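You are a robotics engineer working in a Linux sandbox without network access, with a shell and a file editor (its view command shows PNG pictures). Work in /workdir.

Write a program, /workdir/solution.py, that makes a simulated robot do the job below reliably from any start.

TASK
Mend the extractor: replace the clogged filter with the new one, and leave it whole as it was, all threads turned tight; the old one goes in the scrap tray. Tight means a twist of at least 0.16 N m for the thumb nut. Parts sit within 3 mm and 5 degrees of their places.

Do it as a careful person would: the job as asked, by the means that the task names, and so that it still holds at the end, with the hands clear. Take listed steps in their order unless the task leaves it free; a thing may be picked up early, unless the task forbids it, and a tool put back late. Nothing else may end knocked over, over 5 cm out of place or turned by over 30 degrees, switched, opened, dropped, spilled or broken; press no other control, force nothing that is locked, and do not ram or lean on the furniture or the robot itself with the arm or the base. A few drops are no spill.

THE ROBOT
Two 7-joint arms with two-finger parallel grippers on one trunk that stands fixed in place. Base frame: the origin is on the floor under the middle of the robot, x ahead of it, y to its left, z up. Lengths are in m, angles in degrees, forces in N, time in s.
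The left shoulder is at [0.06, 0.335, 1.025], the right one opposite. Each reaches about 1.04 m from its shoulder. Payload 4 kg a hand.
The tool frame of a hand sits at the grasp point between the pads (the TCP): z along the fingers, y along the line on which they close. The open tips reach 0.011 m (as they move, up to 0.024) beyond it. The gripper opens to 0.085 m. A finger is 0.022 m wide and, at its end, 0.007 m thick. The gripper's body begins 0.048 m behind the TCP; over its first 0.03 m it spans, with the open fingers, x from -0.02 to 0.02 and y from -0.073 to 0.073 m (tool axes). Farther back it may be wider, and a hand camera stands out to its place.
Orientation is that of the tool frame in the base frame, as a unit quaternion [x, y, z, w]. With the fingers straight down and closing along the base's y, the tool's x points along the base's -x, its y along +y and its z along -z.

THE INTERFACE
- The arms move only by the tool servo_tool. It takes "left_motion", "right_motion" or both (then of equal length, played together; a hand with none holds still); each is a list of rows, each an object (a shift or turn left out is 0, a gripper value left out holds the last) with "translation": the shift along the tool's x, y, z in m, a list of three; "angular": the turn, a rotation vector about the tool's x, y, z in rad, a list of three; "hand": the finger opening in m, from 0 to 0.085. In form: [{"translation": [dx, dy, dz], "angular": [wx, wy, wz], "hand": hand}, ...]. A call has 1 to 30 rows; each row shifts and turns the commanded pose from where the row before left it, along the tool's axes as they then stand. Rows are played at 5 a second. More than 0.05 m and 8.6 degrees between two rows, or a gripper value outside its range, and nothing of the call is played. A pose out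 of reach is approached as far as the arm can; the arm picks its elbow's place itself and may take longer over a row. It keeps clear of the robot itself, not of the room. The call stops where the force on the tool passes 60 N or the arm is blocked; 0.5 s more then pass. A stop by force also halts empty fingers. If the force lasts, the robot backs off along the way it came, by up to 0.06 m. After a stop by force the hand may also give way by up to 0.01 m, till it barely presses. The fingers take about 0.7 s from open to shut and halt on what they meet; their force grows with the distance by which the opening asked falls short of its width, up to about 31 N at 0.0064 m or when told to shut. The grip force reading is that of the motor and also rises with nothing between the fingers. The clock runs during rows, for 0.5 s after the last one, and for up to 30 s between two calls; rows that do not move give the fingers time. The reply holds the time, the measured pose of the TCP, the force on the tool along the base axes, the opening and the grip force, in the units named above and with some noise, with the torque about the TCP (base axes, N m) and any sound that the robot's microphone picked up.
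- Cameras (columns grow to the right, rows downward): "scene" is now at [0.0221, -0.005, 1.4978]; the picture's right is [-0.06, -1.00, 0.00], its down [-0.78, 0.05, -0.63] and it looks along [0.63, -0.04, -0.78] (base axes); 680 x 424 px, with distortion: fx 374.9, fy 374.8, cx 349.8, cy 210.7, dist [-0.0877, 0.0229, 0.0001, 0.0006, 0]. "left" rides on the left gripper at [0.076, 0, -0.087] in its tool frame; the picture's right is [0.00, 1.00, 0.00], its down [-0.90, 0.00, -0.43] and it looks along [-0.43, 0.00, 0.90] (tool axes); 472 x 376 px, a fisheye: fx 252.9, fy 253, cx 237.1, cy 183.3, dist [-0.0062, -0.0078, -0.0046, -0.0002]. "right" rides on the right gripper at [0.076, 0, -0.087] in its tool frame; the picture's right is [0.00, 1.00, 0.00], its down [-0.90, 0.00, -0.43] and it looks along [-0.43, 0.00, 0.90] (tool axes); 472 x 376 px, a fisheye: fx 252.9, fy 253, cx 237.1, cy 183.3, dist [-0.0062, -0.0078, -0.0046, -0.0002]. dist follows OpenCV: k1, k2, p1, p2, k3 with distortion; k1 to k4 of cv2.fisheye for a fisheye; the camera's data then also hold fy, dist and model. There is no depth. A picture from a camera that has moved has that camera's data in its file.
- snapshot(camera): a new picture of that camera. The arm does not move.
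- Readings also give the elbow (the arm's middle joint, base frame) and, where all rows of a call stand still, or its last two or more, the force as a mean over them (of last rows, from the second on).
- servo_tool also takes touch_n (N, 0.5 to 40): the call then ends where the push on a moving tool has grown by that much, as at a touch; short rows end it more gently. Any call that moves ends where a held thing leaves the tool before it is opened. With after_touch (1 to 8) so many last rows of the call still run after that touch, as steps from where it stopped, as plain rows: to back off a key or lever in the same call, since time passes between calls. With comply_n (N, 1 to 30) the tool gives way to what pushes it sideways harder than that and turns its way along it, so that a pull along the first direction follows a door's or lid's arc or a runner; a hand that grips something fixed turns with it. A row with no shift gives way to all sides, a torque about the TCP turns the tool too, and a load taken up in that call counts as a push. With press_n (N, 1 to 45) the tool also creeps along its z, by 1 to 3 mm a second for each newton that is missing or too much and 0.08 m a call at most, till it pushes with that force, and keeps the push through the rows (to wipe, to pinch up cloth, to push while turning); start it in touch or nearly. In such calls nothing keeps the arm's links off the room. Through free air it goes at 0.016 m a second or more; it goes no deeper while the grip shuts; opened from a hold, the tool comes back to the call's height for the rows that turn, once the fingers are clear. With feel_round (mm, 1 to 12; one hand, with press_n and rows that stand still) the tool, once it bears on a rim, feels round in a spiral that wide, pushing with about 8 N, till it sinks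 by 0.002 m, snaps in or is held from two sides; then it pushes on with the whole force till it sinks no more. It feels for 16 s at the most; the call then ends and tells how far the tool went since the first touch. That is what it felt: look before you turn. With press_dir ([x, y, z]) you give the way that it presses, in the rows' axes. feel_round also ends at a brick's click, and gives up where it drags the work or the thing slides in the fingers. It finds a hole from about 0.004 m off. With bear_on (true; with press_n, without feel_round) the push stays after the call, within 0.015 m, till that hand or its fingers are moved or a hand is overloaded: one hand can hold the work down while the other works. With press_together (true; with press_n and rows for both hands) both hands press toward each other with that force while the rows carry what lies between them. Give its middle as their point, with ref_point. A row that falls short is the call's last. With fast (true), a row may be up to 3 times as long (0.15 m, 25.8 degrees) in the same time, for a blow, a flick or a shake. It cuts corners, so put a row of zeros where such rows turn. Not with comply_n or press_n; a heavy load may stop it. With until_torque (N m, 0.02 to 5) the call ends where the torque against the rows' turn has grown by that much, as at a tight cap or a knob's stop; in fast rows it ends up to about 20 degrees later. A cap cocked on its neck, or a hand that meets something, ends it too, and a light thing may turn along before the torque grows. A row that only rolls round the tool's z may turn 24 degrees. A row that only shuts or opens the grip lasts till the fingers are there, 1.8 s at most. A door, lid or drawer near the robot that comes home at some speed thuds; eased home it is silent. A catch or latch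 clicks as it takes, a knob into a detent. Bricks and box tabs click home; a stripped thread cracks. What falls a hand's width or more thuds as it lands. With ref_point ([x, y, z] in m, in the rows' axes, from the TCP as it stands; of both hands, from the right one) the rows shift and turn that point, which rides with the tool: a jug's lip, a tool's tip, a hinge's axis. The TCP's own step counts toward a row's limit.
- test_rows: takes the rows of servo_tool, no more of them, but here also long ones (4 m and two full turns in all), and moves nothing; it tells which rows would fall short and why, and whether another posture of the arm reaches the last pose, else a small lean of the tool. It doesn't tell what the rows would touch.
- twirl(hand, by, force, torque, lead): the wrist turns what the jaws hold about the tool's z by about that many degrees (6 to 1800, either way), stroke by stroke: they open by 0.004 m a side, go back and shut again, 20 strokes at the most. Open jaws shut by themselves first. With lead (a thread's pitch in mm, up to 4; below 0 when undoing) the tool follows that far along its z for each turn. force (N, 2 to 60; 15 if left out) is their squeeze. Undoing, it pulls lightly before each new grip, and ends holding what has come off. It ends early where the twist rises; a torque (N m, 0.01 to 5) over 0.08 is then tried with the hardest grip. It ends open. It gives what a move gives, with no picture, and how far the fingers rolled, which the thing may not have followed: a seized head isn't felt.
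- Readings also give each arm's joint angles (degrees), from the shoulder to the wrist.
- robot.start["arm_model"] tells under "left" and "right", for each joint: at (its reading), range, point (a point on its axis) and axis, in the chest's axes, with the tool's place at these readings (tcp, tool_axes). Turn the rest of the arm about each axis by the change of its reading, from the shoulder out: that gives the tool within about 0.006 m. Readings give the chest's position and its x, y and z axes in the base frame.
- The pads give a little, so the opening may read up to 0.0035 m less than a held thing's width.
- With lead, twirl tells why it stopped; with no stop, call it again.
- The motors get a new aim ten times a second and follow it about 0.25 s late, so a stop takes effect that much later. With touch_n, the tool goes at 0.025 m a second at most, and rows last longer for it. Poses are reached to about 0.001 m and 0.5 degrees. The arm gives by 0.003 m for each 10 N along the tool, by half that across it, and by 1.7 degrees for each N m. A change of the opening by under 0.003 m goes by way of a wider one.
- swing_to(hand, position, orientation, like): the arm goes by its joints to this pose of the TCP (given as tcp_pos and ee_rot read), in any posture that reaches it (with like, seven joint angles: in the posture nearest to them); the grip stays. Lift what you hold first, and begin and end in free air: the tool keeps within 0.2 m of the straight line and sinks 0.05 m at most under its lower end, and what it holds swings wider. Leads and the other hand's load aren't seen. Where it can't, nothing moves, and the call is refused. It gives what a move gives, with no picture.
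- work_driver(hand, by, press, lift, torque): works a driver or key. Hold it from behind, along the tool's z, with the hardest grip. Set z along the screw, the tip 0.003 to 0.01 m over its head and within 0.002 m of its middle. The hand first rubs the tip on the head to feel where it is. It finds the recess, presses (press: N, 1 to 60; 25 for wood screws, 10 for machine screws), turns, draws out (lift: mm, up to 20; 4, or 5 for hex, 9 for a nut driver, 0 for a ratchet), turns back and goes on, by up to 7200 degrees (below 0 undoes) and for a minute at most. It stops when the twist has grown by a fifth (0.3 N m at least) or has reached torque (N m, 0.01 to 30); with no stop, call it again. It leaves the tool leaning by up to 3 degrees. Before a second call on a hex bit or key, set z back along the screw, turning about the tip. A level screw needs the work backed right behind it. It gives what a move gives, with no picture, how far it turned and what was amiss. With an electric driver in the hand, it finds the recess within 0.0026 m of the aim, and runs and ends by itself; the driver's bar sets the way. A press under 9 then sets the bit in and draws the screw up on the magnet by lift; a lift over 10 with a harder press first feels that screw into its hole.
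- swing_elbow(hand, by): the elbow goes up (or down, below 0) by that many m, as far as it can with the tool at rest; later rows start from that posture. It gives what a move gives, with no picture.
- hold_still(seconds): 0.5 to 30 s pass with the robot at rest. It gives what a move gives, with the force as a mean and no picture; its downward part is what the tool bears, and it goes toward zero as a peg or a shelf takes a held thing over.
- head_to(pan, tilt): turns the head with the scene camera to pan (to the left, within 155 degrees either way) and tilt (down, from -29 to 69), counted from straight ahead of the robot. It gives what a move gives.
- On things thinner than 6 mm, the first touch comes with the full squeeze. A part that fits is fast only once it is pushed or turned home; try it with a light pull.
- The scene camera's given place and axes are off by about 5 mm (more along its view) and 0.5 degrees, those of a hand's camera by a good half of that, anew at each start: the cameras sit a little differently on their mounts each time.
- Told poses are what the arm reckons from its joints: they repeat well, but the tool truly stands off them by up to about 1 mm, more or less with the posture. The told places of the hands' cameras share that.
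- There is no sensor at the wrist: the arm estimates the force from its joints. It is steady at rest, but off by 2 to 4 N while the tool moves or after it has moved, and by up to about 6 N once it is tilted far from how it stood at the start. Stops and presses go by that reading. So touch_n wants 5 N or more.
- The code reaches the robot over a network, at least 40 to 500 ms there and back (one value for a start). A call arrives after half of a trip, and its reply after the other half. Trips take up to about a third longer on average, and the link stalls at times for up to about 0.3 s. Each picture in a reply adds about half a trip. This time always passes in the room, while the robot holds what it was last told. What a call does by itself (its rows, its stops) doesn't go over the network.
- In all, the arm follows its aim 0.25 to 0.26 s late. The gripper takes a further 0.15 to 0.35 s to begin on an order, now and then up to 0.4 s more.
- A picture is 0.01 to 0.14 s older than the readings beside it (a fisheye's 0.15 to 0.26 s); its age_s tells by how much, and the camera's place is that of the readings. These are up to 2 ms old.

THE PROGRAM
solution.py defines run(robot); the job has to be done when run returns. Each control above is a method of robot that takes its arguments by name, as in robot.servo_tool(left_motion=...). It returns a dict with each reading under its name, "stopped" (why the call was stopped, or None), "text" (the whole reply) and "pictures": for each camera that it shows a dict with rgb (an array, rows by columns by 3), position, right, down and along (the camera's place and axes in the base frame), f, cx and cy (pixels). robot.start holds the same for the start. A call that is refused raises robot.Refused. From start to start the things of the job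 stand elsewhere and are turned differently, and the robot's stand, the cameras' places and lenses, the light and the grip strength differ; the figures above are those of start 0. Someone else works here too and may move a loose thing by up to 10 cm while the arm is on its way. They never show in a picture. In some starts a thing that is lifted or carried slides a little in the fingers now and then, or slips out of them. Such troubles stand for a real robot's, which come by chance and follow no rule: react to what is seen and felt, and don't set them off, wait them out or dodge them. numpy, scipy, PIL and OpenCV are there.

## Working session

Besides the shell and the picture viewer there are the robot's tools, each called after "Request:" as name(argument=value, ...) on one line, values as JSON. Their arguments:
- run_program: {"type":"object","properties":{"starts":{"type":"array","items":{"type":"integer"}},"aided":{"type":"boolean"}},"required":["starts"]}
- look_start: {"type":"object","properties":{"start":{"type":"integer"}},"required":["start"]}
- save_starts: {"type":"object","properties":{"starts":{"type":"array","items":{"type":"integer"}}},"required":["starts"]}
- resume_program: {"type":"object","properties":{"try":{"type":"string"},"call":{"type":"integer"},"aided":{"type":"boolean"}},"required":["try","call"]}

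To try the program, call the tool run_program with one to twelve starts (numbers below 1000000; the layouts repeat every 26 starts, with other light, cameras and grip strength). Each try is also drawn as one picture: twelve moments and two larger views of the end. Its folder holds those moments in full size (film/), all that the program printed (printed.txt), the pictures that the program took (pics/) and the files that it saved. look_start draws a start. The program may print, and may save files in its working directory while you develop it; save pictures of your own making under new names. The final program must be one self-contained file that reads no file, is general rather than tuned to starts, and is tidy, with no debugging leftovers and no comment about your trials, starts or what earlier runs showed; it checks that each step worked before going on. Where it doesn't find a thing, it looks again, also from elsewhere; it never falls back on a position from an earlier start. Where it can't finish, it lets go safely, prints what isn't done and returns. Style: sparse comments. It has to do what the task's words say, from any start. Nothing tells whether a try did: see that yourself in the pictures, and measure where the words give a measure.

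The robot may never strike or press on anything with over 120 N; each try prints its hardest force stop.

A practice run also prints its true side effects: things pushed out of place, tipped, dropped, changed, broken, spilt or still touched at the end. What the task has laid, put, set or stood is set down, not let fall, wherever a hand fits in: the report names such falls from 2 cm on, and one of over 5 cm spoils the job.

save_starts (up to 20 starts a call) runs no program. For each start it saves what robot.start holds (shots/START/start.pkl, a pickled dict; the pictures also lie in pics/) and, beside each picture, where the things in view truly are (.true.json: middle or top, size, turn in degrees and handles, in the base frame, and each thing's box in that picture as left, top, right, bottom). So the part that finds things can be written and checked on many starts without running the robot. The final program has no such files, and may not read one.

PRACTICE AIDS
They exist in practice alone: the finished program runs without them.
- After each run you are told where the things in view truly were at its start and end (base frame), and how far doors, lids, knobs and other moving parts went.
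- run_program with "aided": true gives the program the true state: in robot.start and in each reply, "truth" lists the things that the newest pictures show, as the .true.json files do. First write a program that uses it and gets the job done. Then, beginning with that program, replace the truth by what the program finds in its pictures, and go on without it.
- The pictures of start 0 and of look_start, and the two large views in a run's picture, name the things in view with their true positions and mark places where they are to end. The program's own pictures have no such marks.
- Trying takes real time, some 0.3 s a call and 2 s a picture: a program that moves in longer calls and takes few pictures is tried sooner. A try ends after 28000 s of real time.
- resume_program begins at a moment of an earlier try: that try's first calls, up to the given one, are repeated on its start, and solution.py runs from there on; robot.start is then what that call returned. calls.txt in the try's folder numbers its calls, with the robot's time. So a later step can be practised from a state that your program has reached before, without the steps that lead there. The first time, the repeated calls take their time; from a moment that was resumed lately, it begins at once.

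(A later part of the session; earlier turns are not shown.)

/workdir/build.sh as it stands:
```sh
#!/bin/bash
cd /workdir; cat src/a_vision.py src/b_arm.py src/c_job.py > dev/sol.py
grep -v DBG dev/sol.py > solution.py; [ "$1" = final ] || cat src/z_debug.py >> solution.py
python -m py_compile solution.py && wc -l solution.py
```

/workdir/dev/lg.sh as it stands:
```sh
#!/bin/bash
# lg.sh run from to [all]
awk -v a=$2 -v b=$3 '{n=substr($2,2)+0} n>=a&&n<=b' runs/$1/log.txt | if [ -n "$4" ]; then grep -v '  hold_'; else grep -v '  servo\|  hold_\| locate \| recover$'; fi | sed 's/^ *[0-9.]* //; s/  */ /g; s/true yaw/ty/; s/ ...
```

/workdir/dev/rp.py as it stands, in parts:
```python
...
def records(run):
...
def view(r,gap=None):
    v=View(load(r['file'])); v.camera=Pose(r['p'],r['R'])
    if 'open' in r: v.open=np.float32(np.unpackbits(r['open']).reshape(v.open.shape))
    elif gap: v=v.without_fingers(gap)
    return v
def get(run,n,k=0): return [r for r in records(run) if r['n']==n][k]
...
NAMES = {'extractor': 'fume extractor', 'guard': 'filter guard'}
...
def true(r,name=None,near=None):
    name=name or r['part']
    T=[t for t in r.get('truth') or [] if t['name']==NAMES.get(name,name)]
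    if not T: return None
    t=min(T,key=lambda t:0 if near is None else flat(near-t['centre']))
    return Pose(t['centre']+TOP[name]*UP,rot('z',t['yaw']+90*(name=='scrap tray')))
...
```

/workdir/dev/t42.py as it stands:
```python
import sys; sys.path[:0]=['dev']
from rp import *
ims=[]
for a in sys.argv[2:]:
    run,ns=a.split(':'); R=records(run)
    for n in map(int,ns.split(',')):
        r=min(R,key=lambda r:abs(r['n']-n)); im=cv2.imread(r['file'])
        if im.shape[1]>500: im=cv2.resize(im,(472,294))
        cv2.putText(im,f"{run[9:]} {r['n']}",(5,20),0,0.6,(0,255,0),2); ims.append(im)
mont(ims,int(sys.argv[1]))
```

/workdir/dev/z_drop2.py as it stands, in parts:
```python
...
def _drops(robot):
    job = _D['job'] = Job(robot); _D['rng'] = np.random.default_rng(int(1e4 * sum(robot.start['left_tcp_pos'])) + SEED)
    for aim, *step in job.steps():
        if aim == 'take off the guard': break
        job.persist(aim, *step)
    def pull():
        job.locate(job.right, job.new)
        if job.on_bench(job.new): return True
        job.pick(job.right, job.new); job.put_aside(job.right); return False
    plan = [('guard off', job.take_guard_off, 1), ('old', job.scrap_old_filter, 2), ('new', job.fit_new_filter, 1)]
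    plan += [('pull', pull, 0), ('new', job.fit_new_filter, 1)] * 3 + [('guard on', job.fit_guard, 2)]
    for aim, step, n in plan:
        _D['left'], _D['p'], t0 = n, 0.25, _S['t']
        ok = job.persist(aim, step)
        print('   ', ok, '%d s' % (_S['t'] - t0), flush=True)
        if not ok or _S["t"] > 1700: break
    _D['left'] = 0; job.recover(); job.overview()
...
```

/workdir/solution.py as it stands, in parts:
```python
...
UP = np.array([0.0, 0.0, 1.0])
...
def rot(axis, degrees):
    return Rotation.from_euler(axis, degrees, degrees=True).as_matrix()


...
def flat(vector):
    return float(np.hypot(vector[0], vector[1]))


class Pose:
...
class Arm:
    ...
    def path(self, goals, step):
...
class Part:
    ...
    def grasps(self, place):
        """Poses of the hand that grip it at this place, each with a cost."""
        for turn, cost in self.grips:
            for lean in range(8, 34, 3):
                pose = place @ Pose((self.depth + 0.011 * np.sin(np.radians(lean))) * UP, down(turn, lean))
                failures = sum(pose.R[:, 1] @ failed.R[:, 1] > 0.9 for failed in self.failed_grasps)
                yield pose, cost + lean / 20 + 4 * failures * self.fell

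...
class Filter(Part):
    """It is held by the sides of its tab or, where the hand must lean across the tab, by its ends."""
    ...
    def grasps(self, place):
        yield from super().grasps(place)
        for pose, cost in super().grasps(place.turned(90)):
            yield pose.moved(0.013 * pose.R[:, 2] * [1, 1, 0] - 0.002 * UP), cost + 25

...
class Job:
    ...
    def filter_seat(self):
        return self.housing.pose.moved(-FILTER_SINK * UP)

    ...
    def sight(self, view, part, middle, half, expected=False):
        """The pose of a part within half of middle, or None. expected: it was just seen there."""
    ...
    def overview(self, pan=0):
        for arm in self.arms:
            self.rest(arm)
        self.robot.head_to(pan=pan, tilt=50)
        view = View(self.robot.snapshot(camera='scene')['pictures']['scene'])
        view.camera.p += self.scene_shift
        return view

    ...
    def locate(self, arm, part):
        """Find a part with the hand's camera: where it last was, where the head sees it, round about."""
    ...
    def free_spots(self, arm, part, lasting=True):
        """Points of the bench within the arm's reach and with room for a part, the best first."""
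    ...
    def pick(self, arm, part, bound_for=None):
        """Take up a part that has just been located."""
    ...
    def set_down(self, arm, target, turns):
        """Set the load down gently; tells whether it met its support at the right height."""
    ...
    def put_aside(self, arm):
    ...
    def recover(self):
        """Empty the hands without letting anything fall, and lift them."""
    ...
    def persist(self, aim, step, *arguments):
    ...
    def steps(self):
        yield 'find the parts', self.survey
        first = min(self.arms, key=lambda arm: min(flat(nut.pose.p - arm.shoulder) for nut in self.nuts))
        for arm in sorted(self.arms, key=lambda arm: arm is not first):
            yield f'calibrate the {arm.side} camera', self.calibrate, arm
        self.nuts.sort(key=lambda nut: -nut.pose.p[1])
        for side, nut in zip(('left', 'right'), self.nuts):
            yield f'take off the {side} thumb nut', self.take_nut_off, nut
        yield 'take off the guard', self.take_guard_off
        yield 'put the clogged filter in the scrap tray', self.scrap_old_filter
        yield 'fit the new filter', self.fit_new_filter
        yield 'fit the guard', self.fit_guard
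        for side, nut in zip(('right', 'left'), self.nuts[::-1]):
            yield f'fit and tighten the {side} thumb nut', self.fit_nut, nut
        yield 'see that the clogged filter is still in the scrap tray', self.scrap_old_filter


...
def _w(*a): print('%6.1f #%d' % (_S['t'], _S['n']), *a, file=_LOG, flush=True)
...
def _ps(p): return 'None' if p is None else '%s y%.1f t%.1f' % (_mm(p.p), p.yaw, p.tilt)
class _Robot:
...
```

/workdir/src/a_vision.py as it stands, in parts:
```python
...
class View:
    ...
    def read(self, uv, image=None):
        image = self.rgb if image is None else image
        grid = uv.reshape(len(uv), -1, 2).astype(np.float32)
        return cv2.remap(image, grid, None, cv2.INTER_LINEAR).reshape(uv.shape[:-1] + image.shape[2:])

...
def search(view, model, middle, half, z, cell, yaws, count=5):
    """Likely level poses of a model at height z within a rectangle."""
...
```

```bash
cd /workdir && cat > dev/z_far.py <<'E'

def _far(robot):
    job = Job(robot); rng = np.random.default_rng(int(1e4 * sum(robot.start['left_tcp_pos'])))
    for aim, *step in job.steps():
        if aim.startswith('take off'): break
        job.persist(aim, *step)
    arm, new = job.right, job.new
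    for dist in (0.75, 0.785, 0.81):
        def push():
            job.locate(arm, new)
            new.grasps = lambda place: [(p, c) for p, c in Filter.grasps(new, place) if c > 20 and 150 < p.tilt < 152]
            try: job.pick(arm, new)
            finally: del new.grasps
            arm.reaches = lambda pts, m=0: np.abs(np.linalg.norm(pts[..., :2] - arm.shoulder[:2], axis=-1) - dist) < 0.006
            try: spots = list(job.free_spots(arm, new))
            finally: del arm.reaches
            spots = [s for s in spots if -0.45 < s[1] < -0.15] or spots
            out = spots[0] - arm.shoulder
            target = Pose(spots[0] + 0.012 * UP, rot('z', 90 + np.degrees(np.arctan2(out[1], out[0])) + rng.uniform(-12, 12)))
            print('far to', _ps(target))
            return job.set_down(arm, target, (0, 180))
        def fetch():
            job.locate(arm, new); job.pick(arm, new, job.filter_seat()); w = arm.width
            print('   fetched with', w, 'lean', 180 - arm.tip.tilt, 'held', _ps(arm.held))
            job.put_aside(arm)
            return w < 0.02
        if not job.persist('push', push) or not job.persist('fetch', fetch): break
    job.recover(); job.overview()
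def run(robot):
    try: _far(_Robot(robot))
    except Exception: _w(traceback.format_exc()); raise
E
cat > dev/t65.py <<'E'
import sys; sys.path[:0]=['dev']
from rp import *
from multiprocessing import Pool
cv2.setNumThreads(1)
def one(a):
    run,k=a; r=records(run)[k]; j,part=job(r); T=true(r)
    t=[t for t in r['truth'] if t['name']==NAMES.get(r['part'],r['part'])][0]
    got=j.sight(view(r),part,*r['args'])
    def e(p): return 'None' if p is None else 'e%d t%d'%(np.linalg.norm(p.p-T.p)*1000,p.tilt)
    return f"{run} {r['n']} {r['part'][:3]} t{t['tilt']} exp {r['args'][2]} was {e(r['got'] and Pose(*r['got']))} now {e(got)}"
J=[]
for d in sorted(glob.glob('runs/02[3-5]*')+['runs/014_start2']):
    run=d[5:]; c={}
    for k,r in enumerate(records(run)):
        if 'parts' in r and r['part'] in ('clogged filter','new filter','guard') and r['parts'][r['index']][1] and 'scene' not in r['file'] and len(r['args'])>2 and true(r):
            if r['part']=='guard' or (not r['args'][2] and flat(true(r).p-r['parts'][0][0][0])>0.05):
                c[r['part']]=c.get(r['part'],0)+1
                if c[r['part']]<=6: J.append((run,k))
print(len(J),flush=True)
with Pool(2) as P:
    for o in P.imap(one,J): print(o,flush=True)
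E
./build.sh >/dev/null; cat dev/z_far.py >> solution.py; nohup python dev/t65.py > dev/t65.out 2>&1 &
sleep 2; echo started
```

```text
started
```

Request:
run_program(starts=[7,3,12,19], aided=true)

```text
start 7: the program ran to its end; ended at 424 s after 240 calls; force stops 0; side effects: none; picture: runs/026_start7/film.png
truly, at the start (base frame, m): new filter middle [0.75, -0.286, 0.752], turned 127.0 degrees; filter guard middle [0.698, -0.055, 0.83], turned -90.0 degrees; thumb nut middle [0.698, 0.018, 0.831], turned -90.0 degrees; thumb nut middle [0.698, -0.128, 0.831], turned -90.0 degrees; clogged filter middle [0.698, -0.055, 0.804], turned -90.0 degrees; scrap top [0.709, 0.152, 0.744], turned -104.0 degrees; fume extractor middle [0.698, -0.055, 0.787], turned -90.0 degrees; pink mailer left inner wall middle [0.648, -0.49, 0.741], turned to -0.0 degrees (shut 90.0, open 0.0)
truly, at the end (base frame, m): new filter middle [0.581, -0.253, 0.752], turned 90.0 degrees; filter guard middle [0.698, -0.055, 0.83], turned -90.0 degrees; thumb nut middle [0.698, 0.018, 0.831], turned -90.0 degrees; thumb nut middle [0.698, -0.128, 0.831], turned -90.0 degrees; clogged filter middle [0.698, -0.055, 0.804], turned -90.0 degrees; scrap top [0.709, 0.152, 0.744], turned -104.0 degrees; green lead middle [0.573, 0.422, 0.742]; green plug middle [0.551, 0.544, 0.746], turned -86.0 degrees; green plug middle [0.595, 0.544, 0.746], turned -98.0 degrees; pink mailer left front ear middle [0.57, -0.56, 0.741], turned to -0.0 degrees (shut 90.0, open 0.0); pink mailer left inner wall middle [0.648, -0.49, 0.741], turned to -0.0 degrees (shut 90.0, open 0.0); red lead middle [0.673, 0.422, 0.742]; pink mailer left wall top middle [0.648,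 -0.52, 0.741], turned to -0.0 degrees (shut 90.0, open 0.0); red plug middle [0.651, 0.544, 0.746], turned -82.0 degrees; pink mailer left outer wall middle [0.648, -0.551, 0.741], turned to -0.0 degrees (shut 90.0, open 0.0); pink mailer front wall middle [0.569, -0.665, 0.741], turned to 0.0 degrees (shut 90.0, open 0.0)
truly, parts that move: pink mailer left inner wall turns from 90 (shut) to 0 (open) degrees: -0 at the start, -0 to -0 on the way, -0 at the end; pink mailer left front ear turns from 90 (shut) to 0 (open) degrees: -0 at the start, -0 to -0 on the way, -0 at the end; pink mailer left wall top turns from 90 (shut) to 0 (open) degrees: -0 at the start, -0 to -0 on the way, -0 at the end; pink mailer left outer wall turns from 90 (shut) to 0 (open) degrees: -0 at the start, -0 to -0 on the way, -0 at the end; pink mailer front wall turns from 90 (shut) to 0 (open) degrees: 0 at the start, 0 to 0 on the way, 0 at the end; pink mailer left back ear turns from 90 (shut) to 0 (open) degrees: 0 at the start, 0 to 0 on the way, 0 at the end; pink mailer left lid wing turns from 90 (shut) to 0 (open) degrees: 0 at the start, 0 to 0 on the way, 0 at the end
Done: find the parts.
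Done: calibrate the right camera.
Done: calibrate the left camera.
far to [805.7, -277.1, 751.4] y85.9 t0.0
Done: push.
   fetched with 0.044 lean 8.030700857169961 held [-2.1, 0.4, 1.7] y-90.7 t171.8
   fetched with 0.008 lean 8.033016252525357 held [-0.9, 0.3, 3.5] y-1.1 t171.8
Done: fetch.
far to [845.7, -301.1, 751.4] y89.1 t0.0
Done: push.
   fetched with 0.044 lean 13.553232044483337 held [-3.6, 0.4, 1.9] y89.3 t166.2
   fetched with 0.008 lean 8.027323644434574 held [-0.3, 0.3, 2.6] y-1.5 t171.8
Done: fetch.
far to [869.7, -309.1, 751.4] y92.1 t0.0
Done: push.
   fetched with 0.044 lean 17.021470826274452 held [-4.2, 0.5, 2.4] y-89.0 t162.7
   fetched with 0.008 lean 8.109358690227964 held [-0.8, 0.4, 1.9] y-177.7 t171.7
Done: fetch.

start 3: the program ran to its end; ended at 470 s after 241 calls; force stops 0; side effects: none; picture: runs/026_start3/film.png
truly, at the start (base frame, m): new filter middle [0.611, -0.206, 0.752], turned 24.0 degrees; filter guard middle [0.698, -0.005, 0.83], turned -90.0 degrees; thumb nut middle [0.698, 0.068, 0.831], turned -90.0 degrees; thumb nut middle [0.698, -0.078, 0.831], turned -90.0 degrees; clogged filter middle [0.698, -0.005, 0.804], turned -90.0 degrees; scrap top [0.651, 0.186, 0.744], turned -82.0 degrees; scrap tray middle [0.651, 0.186, 0.755], turned -82.0 degrees; pink mailer left inner wall middle [0.648, -0.44, 0.741], turned to -0.0 degrees (shut 90.0, open 0.0); pink mailer left front ear middle [0.57, -0.51, 0.741], turned to -0.0 degrees (shut 90.0, open 0.0); pink mailer left wall top middle [0.648, -0.47, 0.741], turned to -0.0 degrees (shut 90.0, open 0.0); green lead middle [0.573, 0.472, 0.742]; pink mailer left outer wall middle [0.648, -0.501, 0.741], turned to -0.0 degrees (shut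 90.0, open 0.0); fume extractor middle [0.698, -0.005, 0.787], turned -90.0 degrees; red lead middle [0.673, 0.472, 0.742]
truly, at the end (base frame, m): new filter middle [0.59, -0.202, 0.752], turned 90.0 degrees; filter guard middle [0.698, -0.005, 0.83], turned -90.0 degrees; thumb nut middle [0.698, 0.068, 0.831], turned -90.0 degrees; thumb nut middle [0.698, -0.078, 0.831], turned -90.0 degrees; clogged filter middle [0.698, -0.005, 0.804], turned -90.0 degrees; scrap top [0.651, 0.186, 0.744], turned -82.0 degrees; green lead middle [0.573, 0.472, 0.742]; pink mailer left front ear middle [0.57, -0.51, 0.741], turned to -0.0 degrees (shut 90.0, open 0.0); green plug middle [0.551, 0.594, 0.746], turned -86.0 degrees; pink mailer left inner wall middle [0.648, -0.44, 0.741], turned to -0.0 degrees (shut 90.0, open 0.0); pink mailer left wall top middle [0.648, -0.47, 0.741], turned to -0.0 degrees (shut 90.0, open 0.0); pink mailer left outer wall middle [0.648, -0.501, 0.741], turned to -0.0 degrees (shut 90.0, open 0.0); green plug middle [0.595, 0.594, 0.746], turned -98.0 degrees; red lead middle [0.673, 0.472, 0.742]; pink mailer front wall middle [0.569, -0.615, 0.741], turned to 0.0 degrees (shut 90.0, open 0.0); red plug middle [0.651, 0.594, 0.746], turned -82.0 degrees
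truly, parts that move: pink mailer left inner wall turns from 90 (shut) to 0 (open) degrees: -0 at the start, -0 to -0 on the way, -0 at the end; pink mailer left front ear turns from 90 (shut) to 0 (open) degrees: -0 at the start, -0 to -0 on the way, -0 at the end; pink mailer left wall top turns from 90 (shut) to 0 (open) degrees: -0 at the start, -0 to -0 on the way, -0 at the end; pink mailer left outer wall turns from 90 (shut) to 0 (open) degrees: -0 at the start, -0 to -0 on the way, -0 at the end; pink mailer front wall turns from 90 (shut) to 0 (open) degrees: 0 at the start, 0 to 0 on the way, 0 at the end; pink mailer left back ear turns from 90 (shut) to 0 (open) degrees: 0 at the start, 0 to 0 on the way, 0 at the end; pink mailer left lid wing turns from 90 (shut) to 0 (open) degrees: 0 at the start, 0 to 0 on the way, 0 at the end; pink mailer lid turns from 90 (shut) to 0 (open) degrees: -0 at the start, -0 to -0 on the way, -0 at the end
Done: find the parts.
Done: calibrate the right camera.
Done: calibrate the left camera.
far to [798.5, -219.4, 752.5] y88.6 t0.0
Done: push.
   fetched with 0.0441 lean 7.8084608226666035 held [-2.4, 0.1, 0.5] y95.8 t172.9
   fetched with 0.008 lean 8.030588055886653 held [-1.2, 0.2, 2.4] y3.2 t172.0
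Done: fetch.
far to [838.5, -291.4, 752.5] y92.3 t0.0
Done: push.
   fetched with 0.0441 lean 14.145268786021376 held [-4.0, 0.1, 1.8] y-91.5 t166.3
   fetched with 0.008 lean 7.951660138560214 held [-0.9, 0.3, 2.7] y2.6 t172.2
Done: fetch.
far to [870.5, -339.4, 752.5] y88.8 t0.0
Done: push.
   fetched with 0.0441 lean 19.920784063126973 held [-5.4, 0.3, 2.4] y88.2 t160.3
   fetched with 0.008 lean 7.703940740898901 held [-0.4, 0.2, 2.9] y178.6 t172.1
Done: fetch.

start 12: the program crashed; ended at 236 s after 112 calls; force stops 0; side effects: fx filter is still touched; picture: runs/026_start12/film.png
truly, at the start (base frame, m): new filter middle [0.641, -0.327, 0.752], turned -80.0 degrees; filter guard middle [0.598, -0.105, 0.83], turned -90.0 degrees; thumb nut middle [0.598, -0.032, 0.831], turned -90.0 degrees; thumb nut middle [0.598, -0.178, 0.831], turned -90.0 degrees; clogged filter middle [0.598, -0.105, 0.804], turned -90.0 degrees; scrap top [0.577, 0.078, 0.744], turned -92.0 degrees; scrap tray middle [0.577, 0.078, 0.755], turned -92.0 degrees; fume extractor middle [0.598, -0.105, 0.787], turned -90.0 degrees; green lead middle [0.473, 0.372, 0.742]; pink mailer left inner wall middle [0.548, -0.54, 0.741], turned to -0.0 degrees (shut 90.0, open 0.0); red lead middle [0.573, 0.372, 0.742]; pink mailer left wall top middle [0.548, -0.57, 0.741], turned to -0.0 degrees (shut 90.0, open 0.0)
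truly, at the end (base frame, m): new filter middle [0.519, -0.393, 0.782], turned -86.0 degrees; filter guard middle [0.598, -0.105, 0.83], turned -90.0 degrees; thumb nut middle [0.598, -0.032, 0.831], turned -90.0 degrees; thumb nut middle [0.598, -0.178, 0.831], turned -90.0 degrees; clogged filter middle [0.598, -0.105, 0.804], turned -90.0 degrees; scrap top [0.577, 0.078, 0.744], turned -92.0 degrees; pink mailer left inner wall middle [0.548, -0.54, 0.741], turned to -0.0 degrees (shut 90.0, open 0.0); pink mailer left wall top middle [0.548, -0.57, 0.741], turned to -0.0 degrees (shut 90.0, open 0.0); pink mailer left outer wall middle [0.548, -0.601, 0.741], turned to -0.0 degrees (shut 90.0, open 0.0); pink mailer left front ear middle [0.47, -0.609, 0.741], turned to -0.0 degrees (shut 90.0, open 0.0); pink mailer left back ear middle [0.626, -0.61, 0.741], turned to 0.0 degrees (shut 90.0, open 0.0); green lead middle [0.473, 0.372, 0.742]; green plug middle [0.451, 0.494, 0.746], turned -86.0 degrees; fume extractor middle [0.598, -0.105, 0.787], turned -90.0 degrees; pink mailer left lid wing middle [0.707, -0.617, 0.741], turned to 0.0 degrees (shut 90.0, open 0.0); green plug middle [0.495, 0.494, 0.746], turned -98.0 degrees
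truly, parts that move: pink mailer left inner wall turns from 90 (shut) to 0 (open) degrees: -0 at the start, -0 to -0 on the way, -0 at the end; pink mailer left wall top turns from 90 (shut) to 0 (open) degrees: -0 at the start, -0 to -0 on the way, -0 at the end; pink mailer left front ear turns from 90 (shut) to 0 (open) degrees: -0 at the start, -0 to -0 on the way, -0 at the end; pink mailer left outer wall turns from 90 (shut) to 0 (open) degrees: -0 at the start, -0 to -0 on the way, -0 at the end; pink mailer left back ear turns from 90 (shut) to 0 (open) degrees: 0 at the start, 0 to 0 on the way, 0 at the end; pink mailer front wall turns from 90 (shut) to 0 (open) degrees: 0 at the start, 0 to 0 on the way, 0 at the end; pink mailer left lid wing turns from 90 (shut) to 0 (open) degrees: 0 at the start, 0 to 0 on the way, 0 at the end; pink mailer tuck flap turns from 90 (shut) to 0 (open) degrees: -0 at the start, -0 to -0 on the way, -0 at the end
Done: find the parts.
Done: calibrate the right camera.
Done: calibrate the left camera.
far to [801.3, -407.4, 751.3] y92.3 t0.0
Done: push.
   fetched with 0.044 lean 8.031405806927125 held [-1.9, -0.1, 1.5] y-85.7 t172.1
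   fetched with 0.0081 lean 7.865686271631972 held [-0.3, 0.0, 2.9] y178.7 t172.1
Done: fetch.
Traceback (most recent call last):
  File "solution.py", line 1783, in run
    try: _far(_Robot(robot))
         ~~~~^^^^^^^^^^^^^^^
  File "solution.py", line 1780, in _far
    if not job.persist('push', push) or not job.persist('fetch', fetch): break
           ~~~~~~~~~~~^^^^^^^^^^^^^^
  File "solution.py", line 1633, in persist
    if step(*arguments):
       ~~~~^^^^^^^^^^^^
  File "solution.py", line 1771, in push
    out = spots[0] - arm.shoulder
          ~~~~~^^^
IndexError: list index out of range

start 19: the program crashed; ended at 81 s after 36 calls; force stops 0; side effects: fx filter is still touched; picture: runs/026_start19/film.png
truly, at the start (base frame, m): new filter middle [0.552, -0.275, 0.752], turned 64.0 degrees; filter guard middle [0.598, -0.005, 0.83], turned -90.0 degrees; thumb nut middle [0.598, 0.068, 0.831], turned -90.0 degrees; thumb nut middle [0.598, -0.078, 0.831], turned -90.0 degrees; clogged filter middle [0.598, -0.005, 0.804], turned -90.0 degrees; scrap top [0.614, 0.221, 0.744], turned -90.0 degrees; scrap tray middle [0.614, 0.221, 0.755], turned -90.0 degrees; fume extractor middle [0.598, -0.005, 0.787], turned -90.0 degrees; green lead middle [0.473, 0.472, 0.742]; red lead middle [0.573, 0.472, 0.742]
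truly, at the end (base frame, m): new filter middle [0.552, -0.275, 0.783], turned 64.0 degrees; filter guard middle [0.598, -0.005, 0.83], turned -90.0 degrees; thumb nut middle [0.598, 0.068, 0.831], turned -90.0 degrees; thumb nut middle [0.598, -0.078, 0.831], turned -90.0 degrees; clogged filter middle [0.598, -0.005, 0.804], turned -90.0 degrees; scrap top [0.614, 0.221, 0.744], turned -90.0 degrees; pink mailer left inner wall middle [0.548, -0.44, 0.741], turned to -0.0 degrees (shut 90.0, open 0.0); pink mailer left wall top middle [0.548, -0.47, 0.741], turned to -0.0 degrees (shut 90.0, open 0.0); pink mailer left outer wall middle [0.548, -0.501, 0.741], turned to -0.0 degrees (shut 90.0, open 0.0); pink mailer left back ear middle [0.626, -0.509, 0.741], turned to 0.0 degrees (shut 90.0, open 0.0); pink mailer left front ear middle [0.47, -0.509, 0.741], turned to -0.0 degrees (shut 90.0, open 0.0); fume extractor middle [0.598, -0.005, 0.787], turned -90.0 degrees; pink mailer left lid wing middle [0.707, -0.516, 0.741], turned to 0.0 degrees (shut 90.0, open 0.0); green lead middle [0.473, 0.472, 0.742]; red lead middle [0.573, 0.472, 0.742]; green plug middle [0.451, 0.594, 0.746], turned -86.0 degrees
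truly, parts that move: pink mailer left front ear turns from 90 (shut) to 0 (open) degrees: -0 at the start, -0 to -0 on the way, -0 at the end; pink mailer left inner wall turns from 90 (shut) to 0 (open) degrees: -0 at the start, -0 to -0 on the way, -0 at the end; pink mailer left wall top turns from 90 (shut) to 0 (open) degrees: -0 at the start, -0 to -0 on the way, -0 at the end; pink mailer left outer wall turns from 90 (shut) to 0 (open) degrees: -0 at the start, -0 to -0 on the way, -0 at the end; pink mailer front wall turns from 90 (shut) to 0 (open) degrees: 0 at the start, 0 to 0 on the way, 0 at the end; pink mailer left back ear turns from 90 (shut) to 0 (open) degrees: 0 at the start, 0 to 0 on the way, 0 at the end; pink mailer left lid wing turns from 90 (shut) to 0 (open) degrees: 0 at the start, 0 to 0 on the way, 0 at the end
Done: find the parts.
Done: calibrate the right camera.
Done: calibrate the left camera.
Traceback (most recent call last):
  File "solution.py", line 1783, in run
    try: _far(_Robot(robot))
         ~~~~^^^^^^^^^^^^^^^
  File "solution.py", line 1780, in _far
    if not job.persist('push', push) or not job.persist('fetch', fetch): break
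           ~~~~~~~~~~~^^^^^^^^^^^^^^
  File "solution.py", line 1633, in persist
    if step(*arguments):
       ~~~~^^^^^^^^^^^^
  File "solution.py", line 1771, in push
    out = spots[0] - arm.shoulder
          ~~~~~^^^
IndexError: list index out of range
```

```bash
cd /workdir; wc -l dev/t65.out; head -1 dev/t65.out; python - <<'E'
import re
for l in open('/workdir/dev/t65.out').read().splitlines()[1:]:
    m=re.search(r'was (None|e(\d+) t\d+) now (None|e(\d+) t\d+)',l)
    if not m: print(l); continue
    if m.group(3)=='None' or int(m.group(4))>5 or m.group(1)=='None' or int(m.group(2))>5: print(l)
E
```

```text
82 dev/t65.out
81
014_start2 162 clo t17 exp False was None now e1 t17
014_start2 168 clo t17 exp False was e6 t16 now e1 t17
024_start19 197 clo t26 exp False was None now e1 t26
024_start19 203 clo t26 exp False was None now e3 t25
024_start19 206 clo t26 exp False was None now e2 t25
024_start19 209 clo t26 exp False was None now e1 t25
024_start19 212 clo t26 exp False was None now e1 t26
024_start46 189 clo t0 exp False was None now e0 t0
024_start46 391 new t167 exp False was None now None
024_start46 397 new t167 exp False was None now None
024_start46 400 new t167 exp False was None now None
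024_start46 403 new t167 exp False was None now None
024_start46 406 new t167 exp False was None now None
024_start46 409 new t167 exp False was None now None
024_start9 201 clo t34 exp False was None now None
024_start9 207 clo t34 exp False was None now None
025_start12 170 clo t180 exp False was None now None
025_start12 176 clo t180 exp False was None now None
025_start12 179 clo t180 exp False was None now None
025_start12 182 clo t180 exp False was None now None
025_start12 185 clo t180 exp False was None now None
025_start12 188 clo t180 exp False was None now None
025_start3 135 gua t41 exp False was e122 t0 now e5 t40
025_start3 138 gua t41 exp False was e123 t0 now None
025_start3 142 gua t41 exp True was e123 t0 now e123 t0
025_start3 153 gua t41 exp False was e123 t0 now None
025_start3 157 gua t41 exp True was e123 t0 now e123 t0
025_start3 165 gua t41 exp False was e115 t0 now None
```

```bash
cd /workdir && W=170 dev/lg.sh 025_start12 160 172; W=170 dev/lg.sh 024_start46 384 392; grep -h DROP runs/02[45]*/log.txt | wc -l; python dev/t42.py 3 025_start12:170,176,179 024_start46:391,397,400
```

```text
#160 take_up left old
#164 hold old change [0.1, 0.2, -0.0] [-0.0, 0.6, 0.2] 0.88 1 [597.0, -105.2, 871.3] y89.5 t0.6 ERR [-0.0, 0.8, -1.7] ty -90.0 tilt 0
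#166 DROP old from [-124.6, 183.7, 55.8] at #166
#170 sight old None [] others ['0.64', '0.63'] 306 
#384 hold new filter change [-0.1, 0.2, -0.0] [-0.0, 0.1, 0.0] 0.85 1 [741.3, -400.8, 781.3] y90.1 t0.1 ERR [0.3, 0.2, -0.7] ty -90.0 tilt 0
#384 fit_onto right extractor 
#387 DROP new filter from [-82.4, -44.9, 56.0] at #387
#391 sight extractor [647.6, -4.3, 817.5] y89.7 t0.0 ['0.96/0.94'] others ['0.78', '0.78'] 12 ERR [-0.4, 0.7, -0.5] ty -90.0 tilt 0
#391 sight new filter None [] others ['0.65', '0.65'] 281 
43
```

View /workdir/dev/m.png

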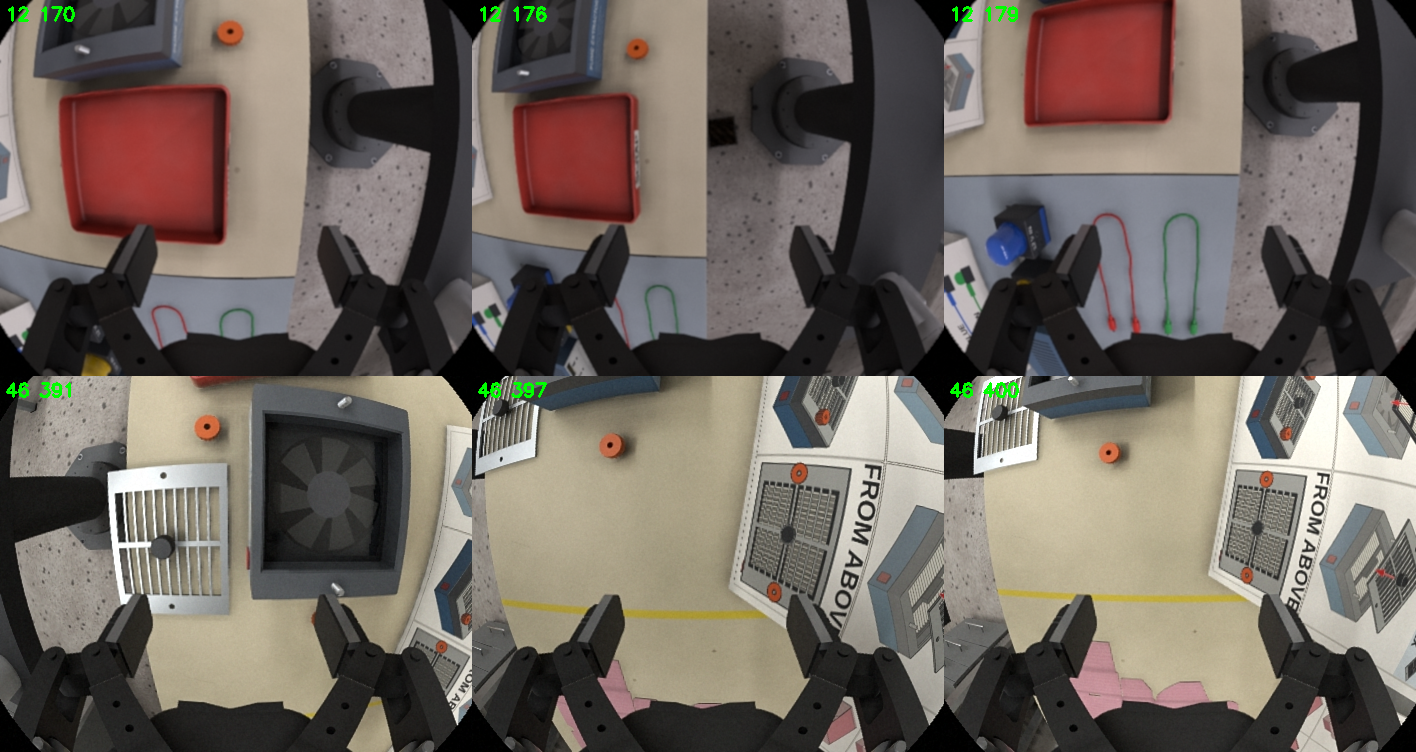

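```bash
cd /workdir && ./build.sh final && awk 'length>120{print FILENAME": "FNR": "length}' solution.py; python - <<'E'
import ast,re,collections
s=open('solution.py').read(); t=ast.parse(s)
names=[]
for n in ast.walk(t):
    if isinstance(n,(ast.FunctionDef,ast.ClassDef)): names.append(n.name)
for n in t.body:
    if isinstance(n,ast.Assign): names+=[x.id for x in n.targets if isinstance(x,ast.Name)]
for n in ast.walk(t):
    if isinstance(n,ast.Attribute) and isinstance(n.ctx,ast.Store): names.append(n.attr)
print([n for n in set(names) if len(re.findall(r'\b'+n+r'\b',s))<2])
for f in ast.walk(t):
    if isinstance(f,ast.FunctionDef):
        st={x.id for x in ast.walk(f) if isinstance(x,ast.Name) and isinstance(x.ctx,ast.Store)}|{a.arg for a in f.args.args}
        ld={x.id for x in ast.walk(f) if isinstance(x,ast.Name) and isinstance(x.ctx,ast.Load)}
        u=st-ld-{'_','self'}
        if u: print(f.name,u)
E
grep -n '#' solution.py | grep -v -- '-----' ; grep -n -B3 -A3 '^class Nut' solution.py
```

```text
1666 solution.py
['__matmul__']
opening {'grasp'}
squared {'gap'}
put_at {'held'}
12:# The extractor's measures (m).
174:# A part's frame has its origin in the middle of its top face, z up and x along the line of the
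175:# studs. Edges run anticlockwise; an edge's key is the way the colour changes from its left to its
176:# right (zero: any way).
490:# Poses of a hand are those of its fingertips.
813:# A filter with one edge on the floor of the recess and its underside on the rim.
889:        # A leaning wrist keeps away from the back of the bench and from the other arm.
925:            # The rim of the recess has a filter's outline too, and the cards at the back show the parts.
1092:            # By its edges alone, a pleat can pass for a filter's end.
1130:        # The dark filter's outline shows only against the bare bench.
722-        return super().fills(gap) or abs(gap - self.TAB) < 0.004
723-
724-
725:class Nut(Part):
726-    """A knurled disc on a collar. After a fall it may lie at any of the tilts in RESTS; the hand
727-    then stands it up in stages, leaning one way as it takes it and the other as it sets it down."""
728-    RESTS = ((0, 0), (28, 0.0045), (52, 0), (90, 0), (105, 0.001), (180, 0))
```

```bash
cd /workdir && ./build.sh && rm -rf dev/src_027 && cp -r src dev/src_027 && df -h /workdir | tail -1
```

```text
1753 solution.py
/dev/vda        252G  3.6G   78G   5% /
```

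Request:
run_program(starts=[100,101,102,103,104,105,106,107,108,109,110,111], aided=true)

```text
start 100: the program ran to its end; ended at 983 s after 413 calls; force stops 0; side effects: none; picture: runs/027_start100/film.png
truly, at the start (base frame, m): new filter middle [0.759, -0.212, 0.752], turned 140.0 degrees; filter guard middle [0.698, 0.045, 0.83], turned -90.0 degrees; thumb nut middle [0.698, 0.118, 0.831], turned -90.0 degrees; thumb nut middle [0.698, -0.028, 0.831], turned -90.0 degrees; clogged filter middle [0.698, 0.045, 0.804], turned -90.0 degrees; scrap top [0.72, 0.243, 0.744], turned -101.0 degrees; scrap tray middle [0.72, 0.243, 0.755], turned -101.0 degrees; fume extractor middle [0.698, 0.045, 0.787], turned -90.0 degrees; green lead middle [0.573, 0.522, 0.742]
truly, at the end (base frame, m): new filter middle [0.698, 0.045, 0.804], turned -90.0 degrees; filter guard middle [0.698, 0.045, 0.83], turned -90.0 degrees; thumb nut middle [0.698, 0.118, 0.831], turned -50.0 degrees; thumb nut middle [0.698, -0.028, 0.831], turned -47.0 degrees; clogged filter middle [0.709, 0.244, 0.756], turned -102.0 degrees; scrap top [0.72, 0.243, 0.744], turned -101.0 degrees; pink mailer left front ear middle [0.57, -0.459, 0.741], turned to -0.0 degrees (shut 90.0, open 0.0); green lead middle [0.573, 0.522, 0.742]; pink mailer front wall middle [0.569, -0.565, 0.741], turned to 0.0 degrees (shut 90.0, open 0.0); pink mailer left inner wall middle [0.648, -0.39, 0.741], turned to -0.0 degrees (shut 90.0, open 0.0); pink mailer left wall top middle [0.648, -0.42, 0.741], turned to -0.0 degrees (shut 90.0, open 0.0); pink mailer left outer wall middle [0.648, -0.451, 0.741], turned to -0.0 degrees (shut 90.0, open 0.0); green plug middle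 [0.551, 0.644, 0.746], turned -86.0 degrees; red lead middle [0.673, 0.522, 0.742]; pink mailer middle [0.648, -0.565, 0.741], turned -90.0 degrees; pink mailer right front ear middle [0.57, -0.671, 0.741], turned to -0.0 degrees (shut 90.0, open 0.0)
truly, parts that move: pink mailer left front ear turns from 90 (shut) to 0 (open) degrees: -0 at the start, -0 to -0 on the way, -0 at the end; pink mailer front wall turns from 90 (shut) to 0 (open) degrees: 0 at the start, 0 to 0 on the way, 0 at the end; pink mailer left inner wall turns from 90 (shut) to 0 (open) degrees: -0 at the start, -0 to -0 on the way, -0 at the end; pink mailer left wall top turns from 90 (shut) to 0 (open) degrees: -0 at the start, -0 to -0 on the way, -0 at the end; pink mailer left outer wall turns from 90 (shut) to 0 (open) degrees: -0 at the start, -0 to -0 on the way, -0 at the end; pink mailer right front ear turns from 90 (shut) to 0 (open) degrees: -0 at the start, -0 to -0 on the way, -0 at the end; pink mailer left back ear turns from 90 (shut) to 0 (open) degrees: 0 at the start, 0 to 0 on the way, 0 at the end; pink mailer left lid wing turns from 90 (shut) to 0 (open) degrees: 0 at the start, 0 to 0 on the way, 0 at the end
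Done: find the parts.
Done: calibrate the left camera.
Done: calibrate the right camera.
Done: take off the left thumb nut.
Done: take off the right thumb nut.
Done: take off the guard.
Done: put the clogged filter in the scrap tray.
Done: fit the new filter.
Done: fit the guard.
Done: fit and tighten the right thumb nut.
Done: fit and tighten the left thumb nut.
Done: see that the clogged filter is still in the scrap tray.
Done: clear the left hand.
Done: clear the right hand.

start 101: the program ran to its end; ended at 967 s after 449 calls; force stops 0; side effects: none; picture: runs/027_start101/film.png
truly, at the start (base frame, m): new filter middle [0.715, -0.133, 0.752], turned 107.0 degrees; filter guard middle [0.698, 0.095, 0.83], turned -90.0 degrees; thumb nut middle [0.698, 0.168, 0.831], turned -90.0 degrees; thumb nut middle [0.698, 0.022, 0.831], turned -90.0 degrees; clogged filter middle [0.698, 0.095, 0.804], turned -90.0 degrees; scrap top [0.641, 0.321, 0.744], turned -93.0 degrees; scrap tray middle [0.641, 0.321, 0.755], turned -93.0 degrees; fume extractor middle [0.698, 0.095, 0.787], turned -90.0 degrees
truly, at the end (base frame, m): new filter middle [0.698, 0.095, 0.804], turned 90.0 degrees; filter guard middle [0.698, 0.094, 0.83], turned -90.0 degrees; thumb nut middle [0.698, 0.168, 0.831], turned -28.0 degrees; thumb nut middle [0.698, 0.022, 0.831], turned 163.0 degrees; clogged filter middle [0.628, 0.321, 0.756], turned -93.0 degrees; scrap top [0.641, 0.321, 0.744], turned -93.0 degrees; pink mailer left front ear middle [0.57, -0.41, 0.741], turned to -0.0 degrees (shut 90.0, open 0.0); pink mailer front wall middle [0.569, -0.515, 0.741], turned to 0.0 degrees (shut 90.0, open 0.0); green lead middle [0.573, 0.572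, 0.742]; scrap tray middle [0.641, 0.321, 0.755], turned -93.0 degrees; pink mailer left outer wall middle [0.648, -0.401, 0.741], turned to -0.0 degrees (shut 90.0, open 0.0); pink mailer left wall top middle [0.648, -0.37, 0.741], turned to -0.0 degrees (shut 90.0, open 0.0); pink mailer left inner wall middle [0.648, -0.34, 0.741], turned to -0.0 degrees (shut 90.0, open 0.0); pink mailer middle [0.648, -0.515, 0.741], turned -90.0 degrees; pink mailer right front ear middle [0.57, -0.621, 0.741], turned to -0.0 degrees (shut 90.0, open 0.0); red lead middle [0.673, 0.572, 0.742]
truly, parts that move: pink mailer left front ear turns from 90 (shut) to 0 (open) degrees: -0 at the start, -0 to -0 on the way, -0 at the end; pink mailer front wall turns from 90 (shut) to 0 (open) degrees: 0 at the start, 0 to 0 on the way, 0 at the end; pink mailer left outer wall turns from 90 (shut) to 0 (open) degrees: -0 at the start, -0 to -0 on the way, -0 at the end; pink mailer left wall top turns from 90 (shut) to 0 (open) degrees: -0 at the start, -0 to -0 on the way, -0 at the end; pink mailer left inner wall turns from 90 (shut) to 0 (open) degrees: -0 at the start, -0 to -0 on the way, -0 at the end; pink mailer right front ear turns from 90 (shut) to 0 (open) degrees: -0 at the start, -0 to -0 on the way, -0 at the end; pink mailer left back ear turns from 90 (shut) to 0 (open) degrees: 0 at the start, 0 to 0 on the way, 0 at the end; pink mailer left lid wing turns from 90 (shut) to 0 (open) degrees: 0 at the start, 0 to 0 on the way, 0 at the end
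Done: find the parts.
Done: calibrate the left camera.
Done: calibrate the right camera.
Done: take off the left thumb nut.
Done: take off the right thumb nut.
Done: take off the guard.
Done: put the clogged filter in the scrap tray.
Done: fit the new filter.
Done: fit the guard.
Trying to fit and tighten the right thumb nut: the thumb nut is not seen on its stud
Trying to fit and tighten the right thumb nut: the thumb nut is not seen on its stud
Done: fit and tighten the right thumb nut.
Done: fit and tighten the left thumb nut.
Done: see that the clogged filter is still in the scrap tray.
Done: clear the left hand.
Done: clear the right hand.

start 102: the program ran to its end; ended at 1047 s after 421 calls; force stops 0; side effects: none; picture: runs/027_start102/film.png
truly, at the start (base frame, m): new filter middle [0.664, -0.253, 0.752], turned 35.0 degrees; filter guard middle [0.648, -0.005, 0.83], turned -90.0 degrees; thumb nut middle [0.648, 0.068, 0.831], turned -90.0 degrees; thumb nut middle [0.648, -0.078, 0.831], turned -90.0 degrees; clogged filter middle [0.648, -0.005, 0.804], turned -90.0 degrees; scrap top [0.603, 0.192, 0.744], turned -97.0 degrees; pink mailer left inner wall middle [0.598, -0.44, 0.741], turned to -0.0 degrees (shut 90.0, open 0.0); scrap tray middle [0.603, 0.192, 0.755], turned -97.0 degrees; fume extractor middle [0.648, -0.005, 0.787], turned -90.0 degrees; pink mailer left wall top middle [0.598, -0.47, 0.741], turned to -0.0 degrees (shut 90.0, open 0.0); pink mailer left front ear middle [0.52, -0.51, 0.741], turned to -0.0 degrees (shut 90.0, open 0.0); pink mailer left outer wall middle [0.598, -0.501, 0.741], turned to -0.0 degrees (shut 90.0, open 0.0); pink mailer left back ear middle [0.676, -0.51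, 0.741], turned to 0.0 degrees (shut 90.0, open 0.0)
truly, at the end (base frame, m): new filter middle [0.648, -0.006, 0.804], turned 90.0 degrees; filter guard middle [0.648, -0.005, 0.83], turned -90.0 degrees; thumb nut middle [0.648, 0.068, 0.831], turned -51.0 degrees; thumb nut middle [0.648, -0.078, 0.831], turned -54.0 degrees; clogged filter middle [0.592, 0.193, 0.756], turned -96.0 degrees; scrap top [0.603, 0.192, 0.744], turned -97.0 degrees; green lead middle [0.523, 0.472, 0.742]; pink mailer left front ear middle [0.52, -0.51, 0.741], turned to -0.0 degrees (shut 90.0, open 0.0); pink mailer left inner wall middle [0.598, -0.44, 0.741], turned to -0.0 degrees (shut 90.0, open 0.0); pink mailer left wall top middle [0.598, -0.47, 0.741], turned to -0.0 degrees (shut 90.0, open 0.0); green plug middle [0.501, 0.594, 0.746], turned -86.0 degrees; pink mailer left outer wall middle [0.598, -0.501, 0.741], turned to -0.0 degrees (shut 90.0, open 0.0); red lead middle [0.623, 0.472, 0.742]; green plug middle [0.545, 0.594, 0.746], turned -98.0 degrees; pink mailer front wall middle [0.519, -0.615, 0.741], turned to 0.0 degrees (shut 90.0, open 0.0); red plug middle [0.601, 0.594, 0.746], turned -82.0 degrees
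truly, parts that move: pink mailer left inner wall turns from 90 (shut) to 0 (open) degrees: -0 at the start, -0 to -0 on the way, -0 at the end; pink mailer left wall top turns from 90 (shut) to 0 (open) degrees: -0 at the start, -0 to -0 on the way, -0 at the end; pink mailer left front ear turns from 90 (shut) to 0 (open) degrees: -0 at the start, -0 to -0 on the way, -0 at the end; pink mailer left outer wall turns from 90 (shut) to 0 (open) degrees: -0 at the start, -0 to -0 on the way, -0 at the end; pink mailer left back ear turns from 90 (shut) to 0 (open) degrees: 0 at the start, 0 to 0 on the way, 0 at the end; pink mailer front wall turns from 90 (shut) to 0 (open) degrees: 0 at the start, 0 to 0 on the way, 0 at the end; pink mailer left lid wing turns from 90 (shut) to 0 (open) degrees: 0 at the start, 0 to 0 on the way, 0 at the end
Done: find the parts.
Done: calibrate the left camera.
Done: calibrate the right camera.
Done: take off the left thumb nut.
Done: take off the right thumb nut.
Trying to take off the guard: the guard slipped out of the fingers
Done: take off the guard.
Done: put the clogged filter in the scrap tray.
Done: fit the new filter.
Done: fit the guard.
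Done: fit and tighten the right thumb nut.
Done: fit and tighten the left thumb nut.
Done: see that the clogged filter is still in the scrap tray.
Done: clear the left hand.
Done: clear the right hand.

start 103: the program ran to its end; ended at 918 s after 410 calls; force stops 0; side effects: none; picture: runs/027_start103/film.png
truly, at the start (base frame, m): new filter middle [0.736, -0.309, 0.752], turned 88.0 degrees; filter guard middle [0.698, -0.105, 0.83], turned -90.0 degrees; thumb nut middle [0.698, -0.032, 0.831], turned -90.0 degrees; thumb nut middle [0.698, -0.178, 0.831], turned -90.0 degrees; clogged filter middle [0.698, -0.105, 0.804], turned -90.0 degrees; scrap top [0.673, 0.096, 0.744], turned -95.0 degrees; scrap tray middle [0.673, 0.096, 0.755], turned -95.0 degrees; fume extractor middle [0.698, -0.105, 0.787], turned -90.0 degrees; green lead middle [0.573, 0.372, 0.742]
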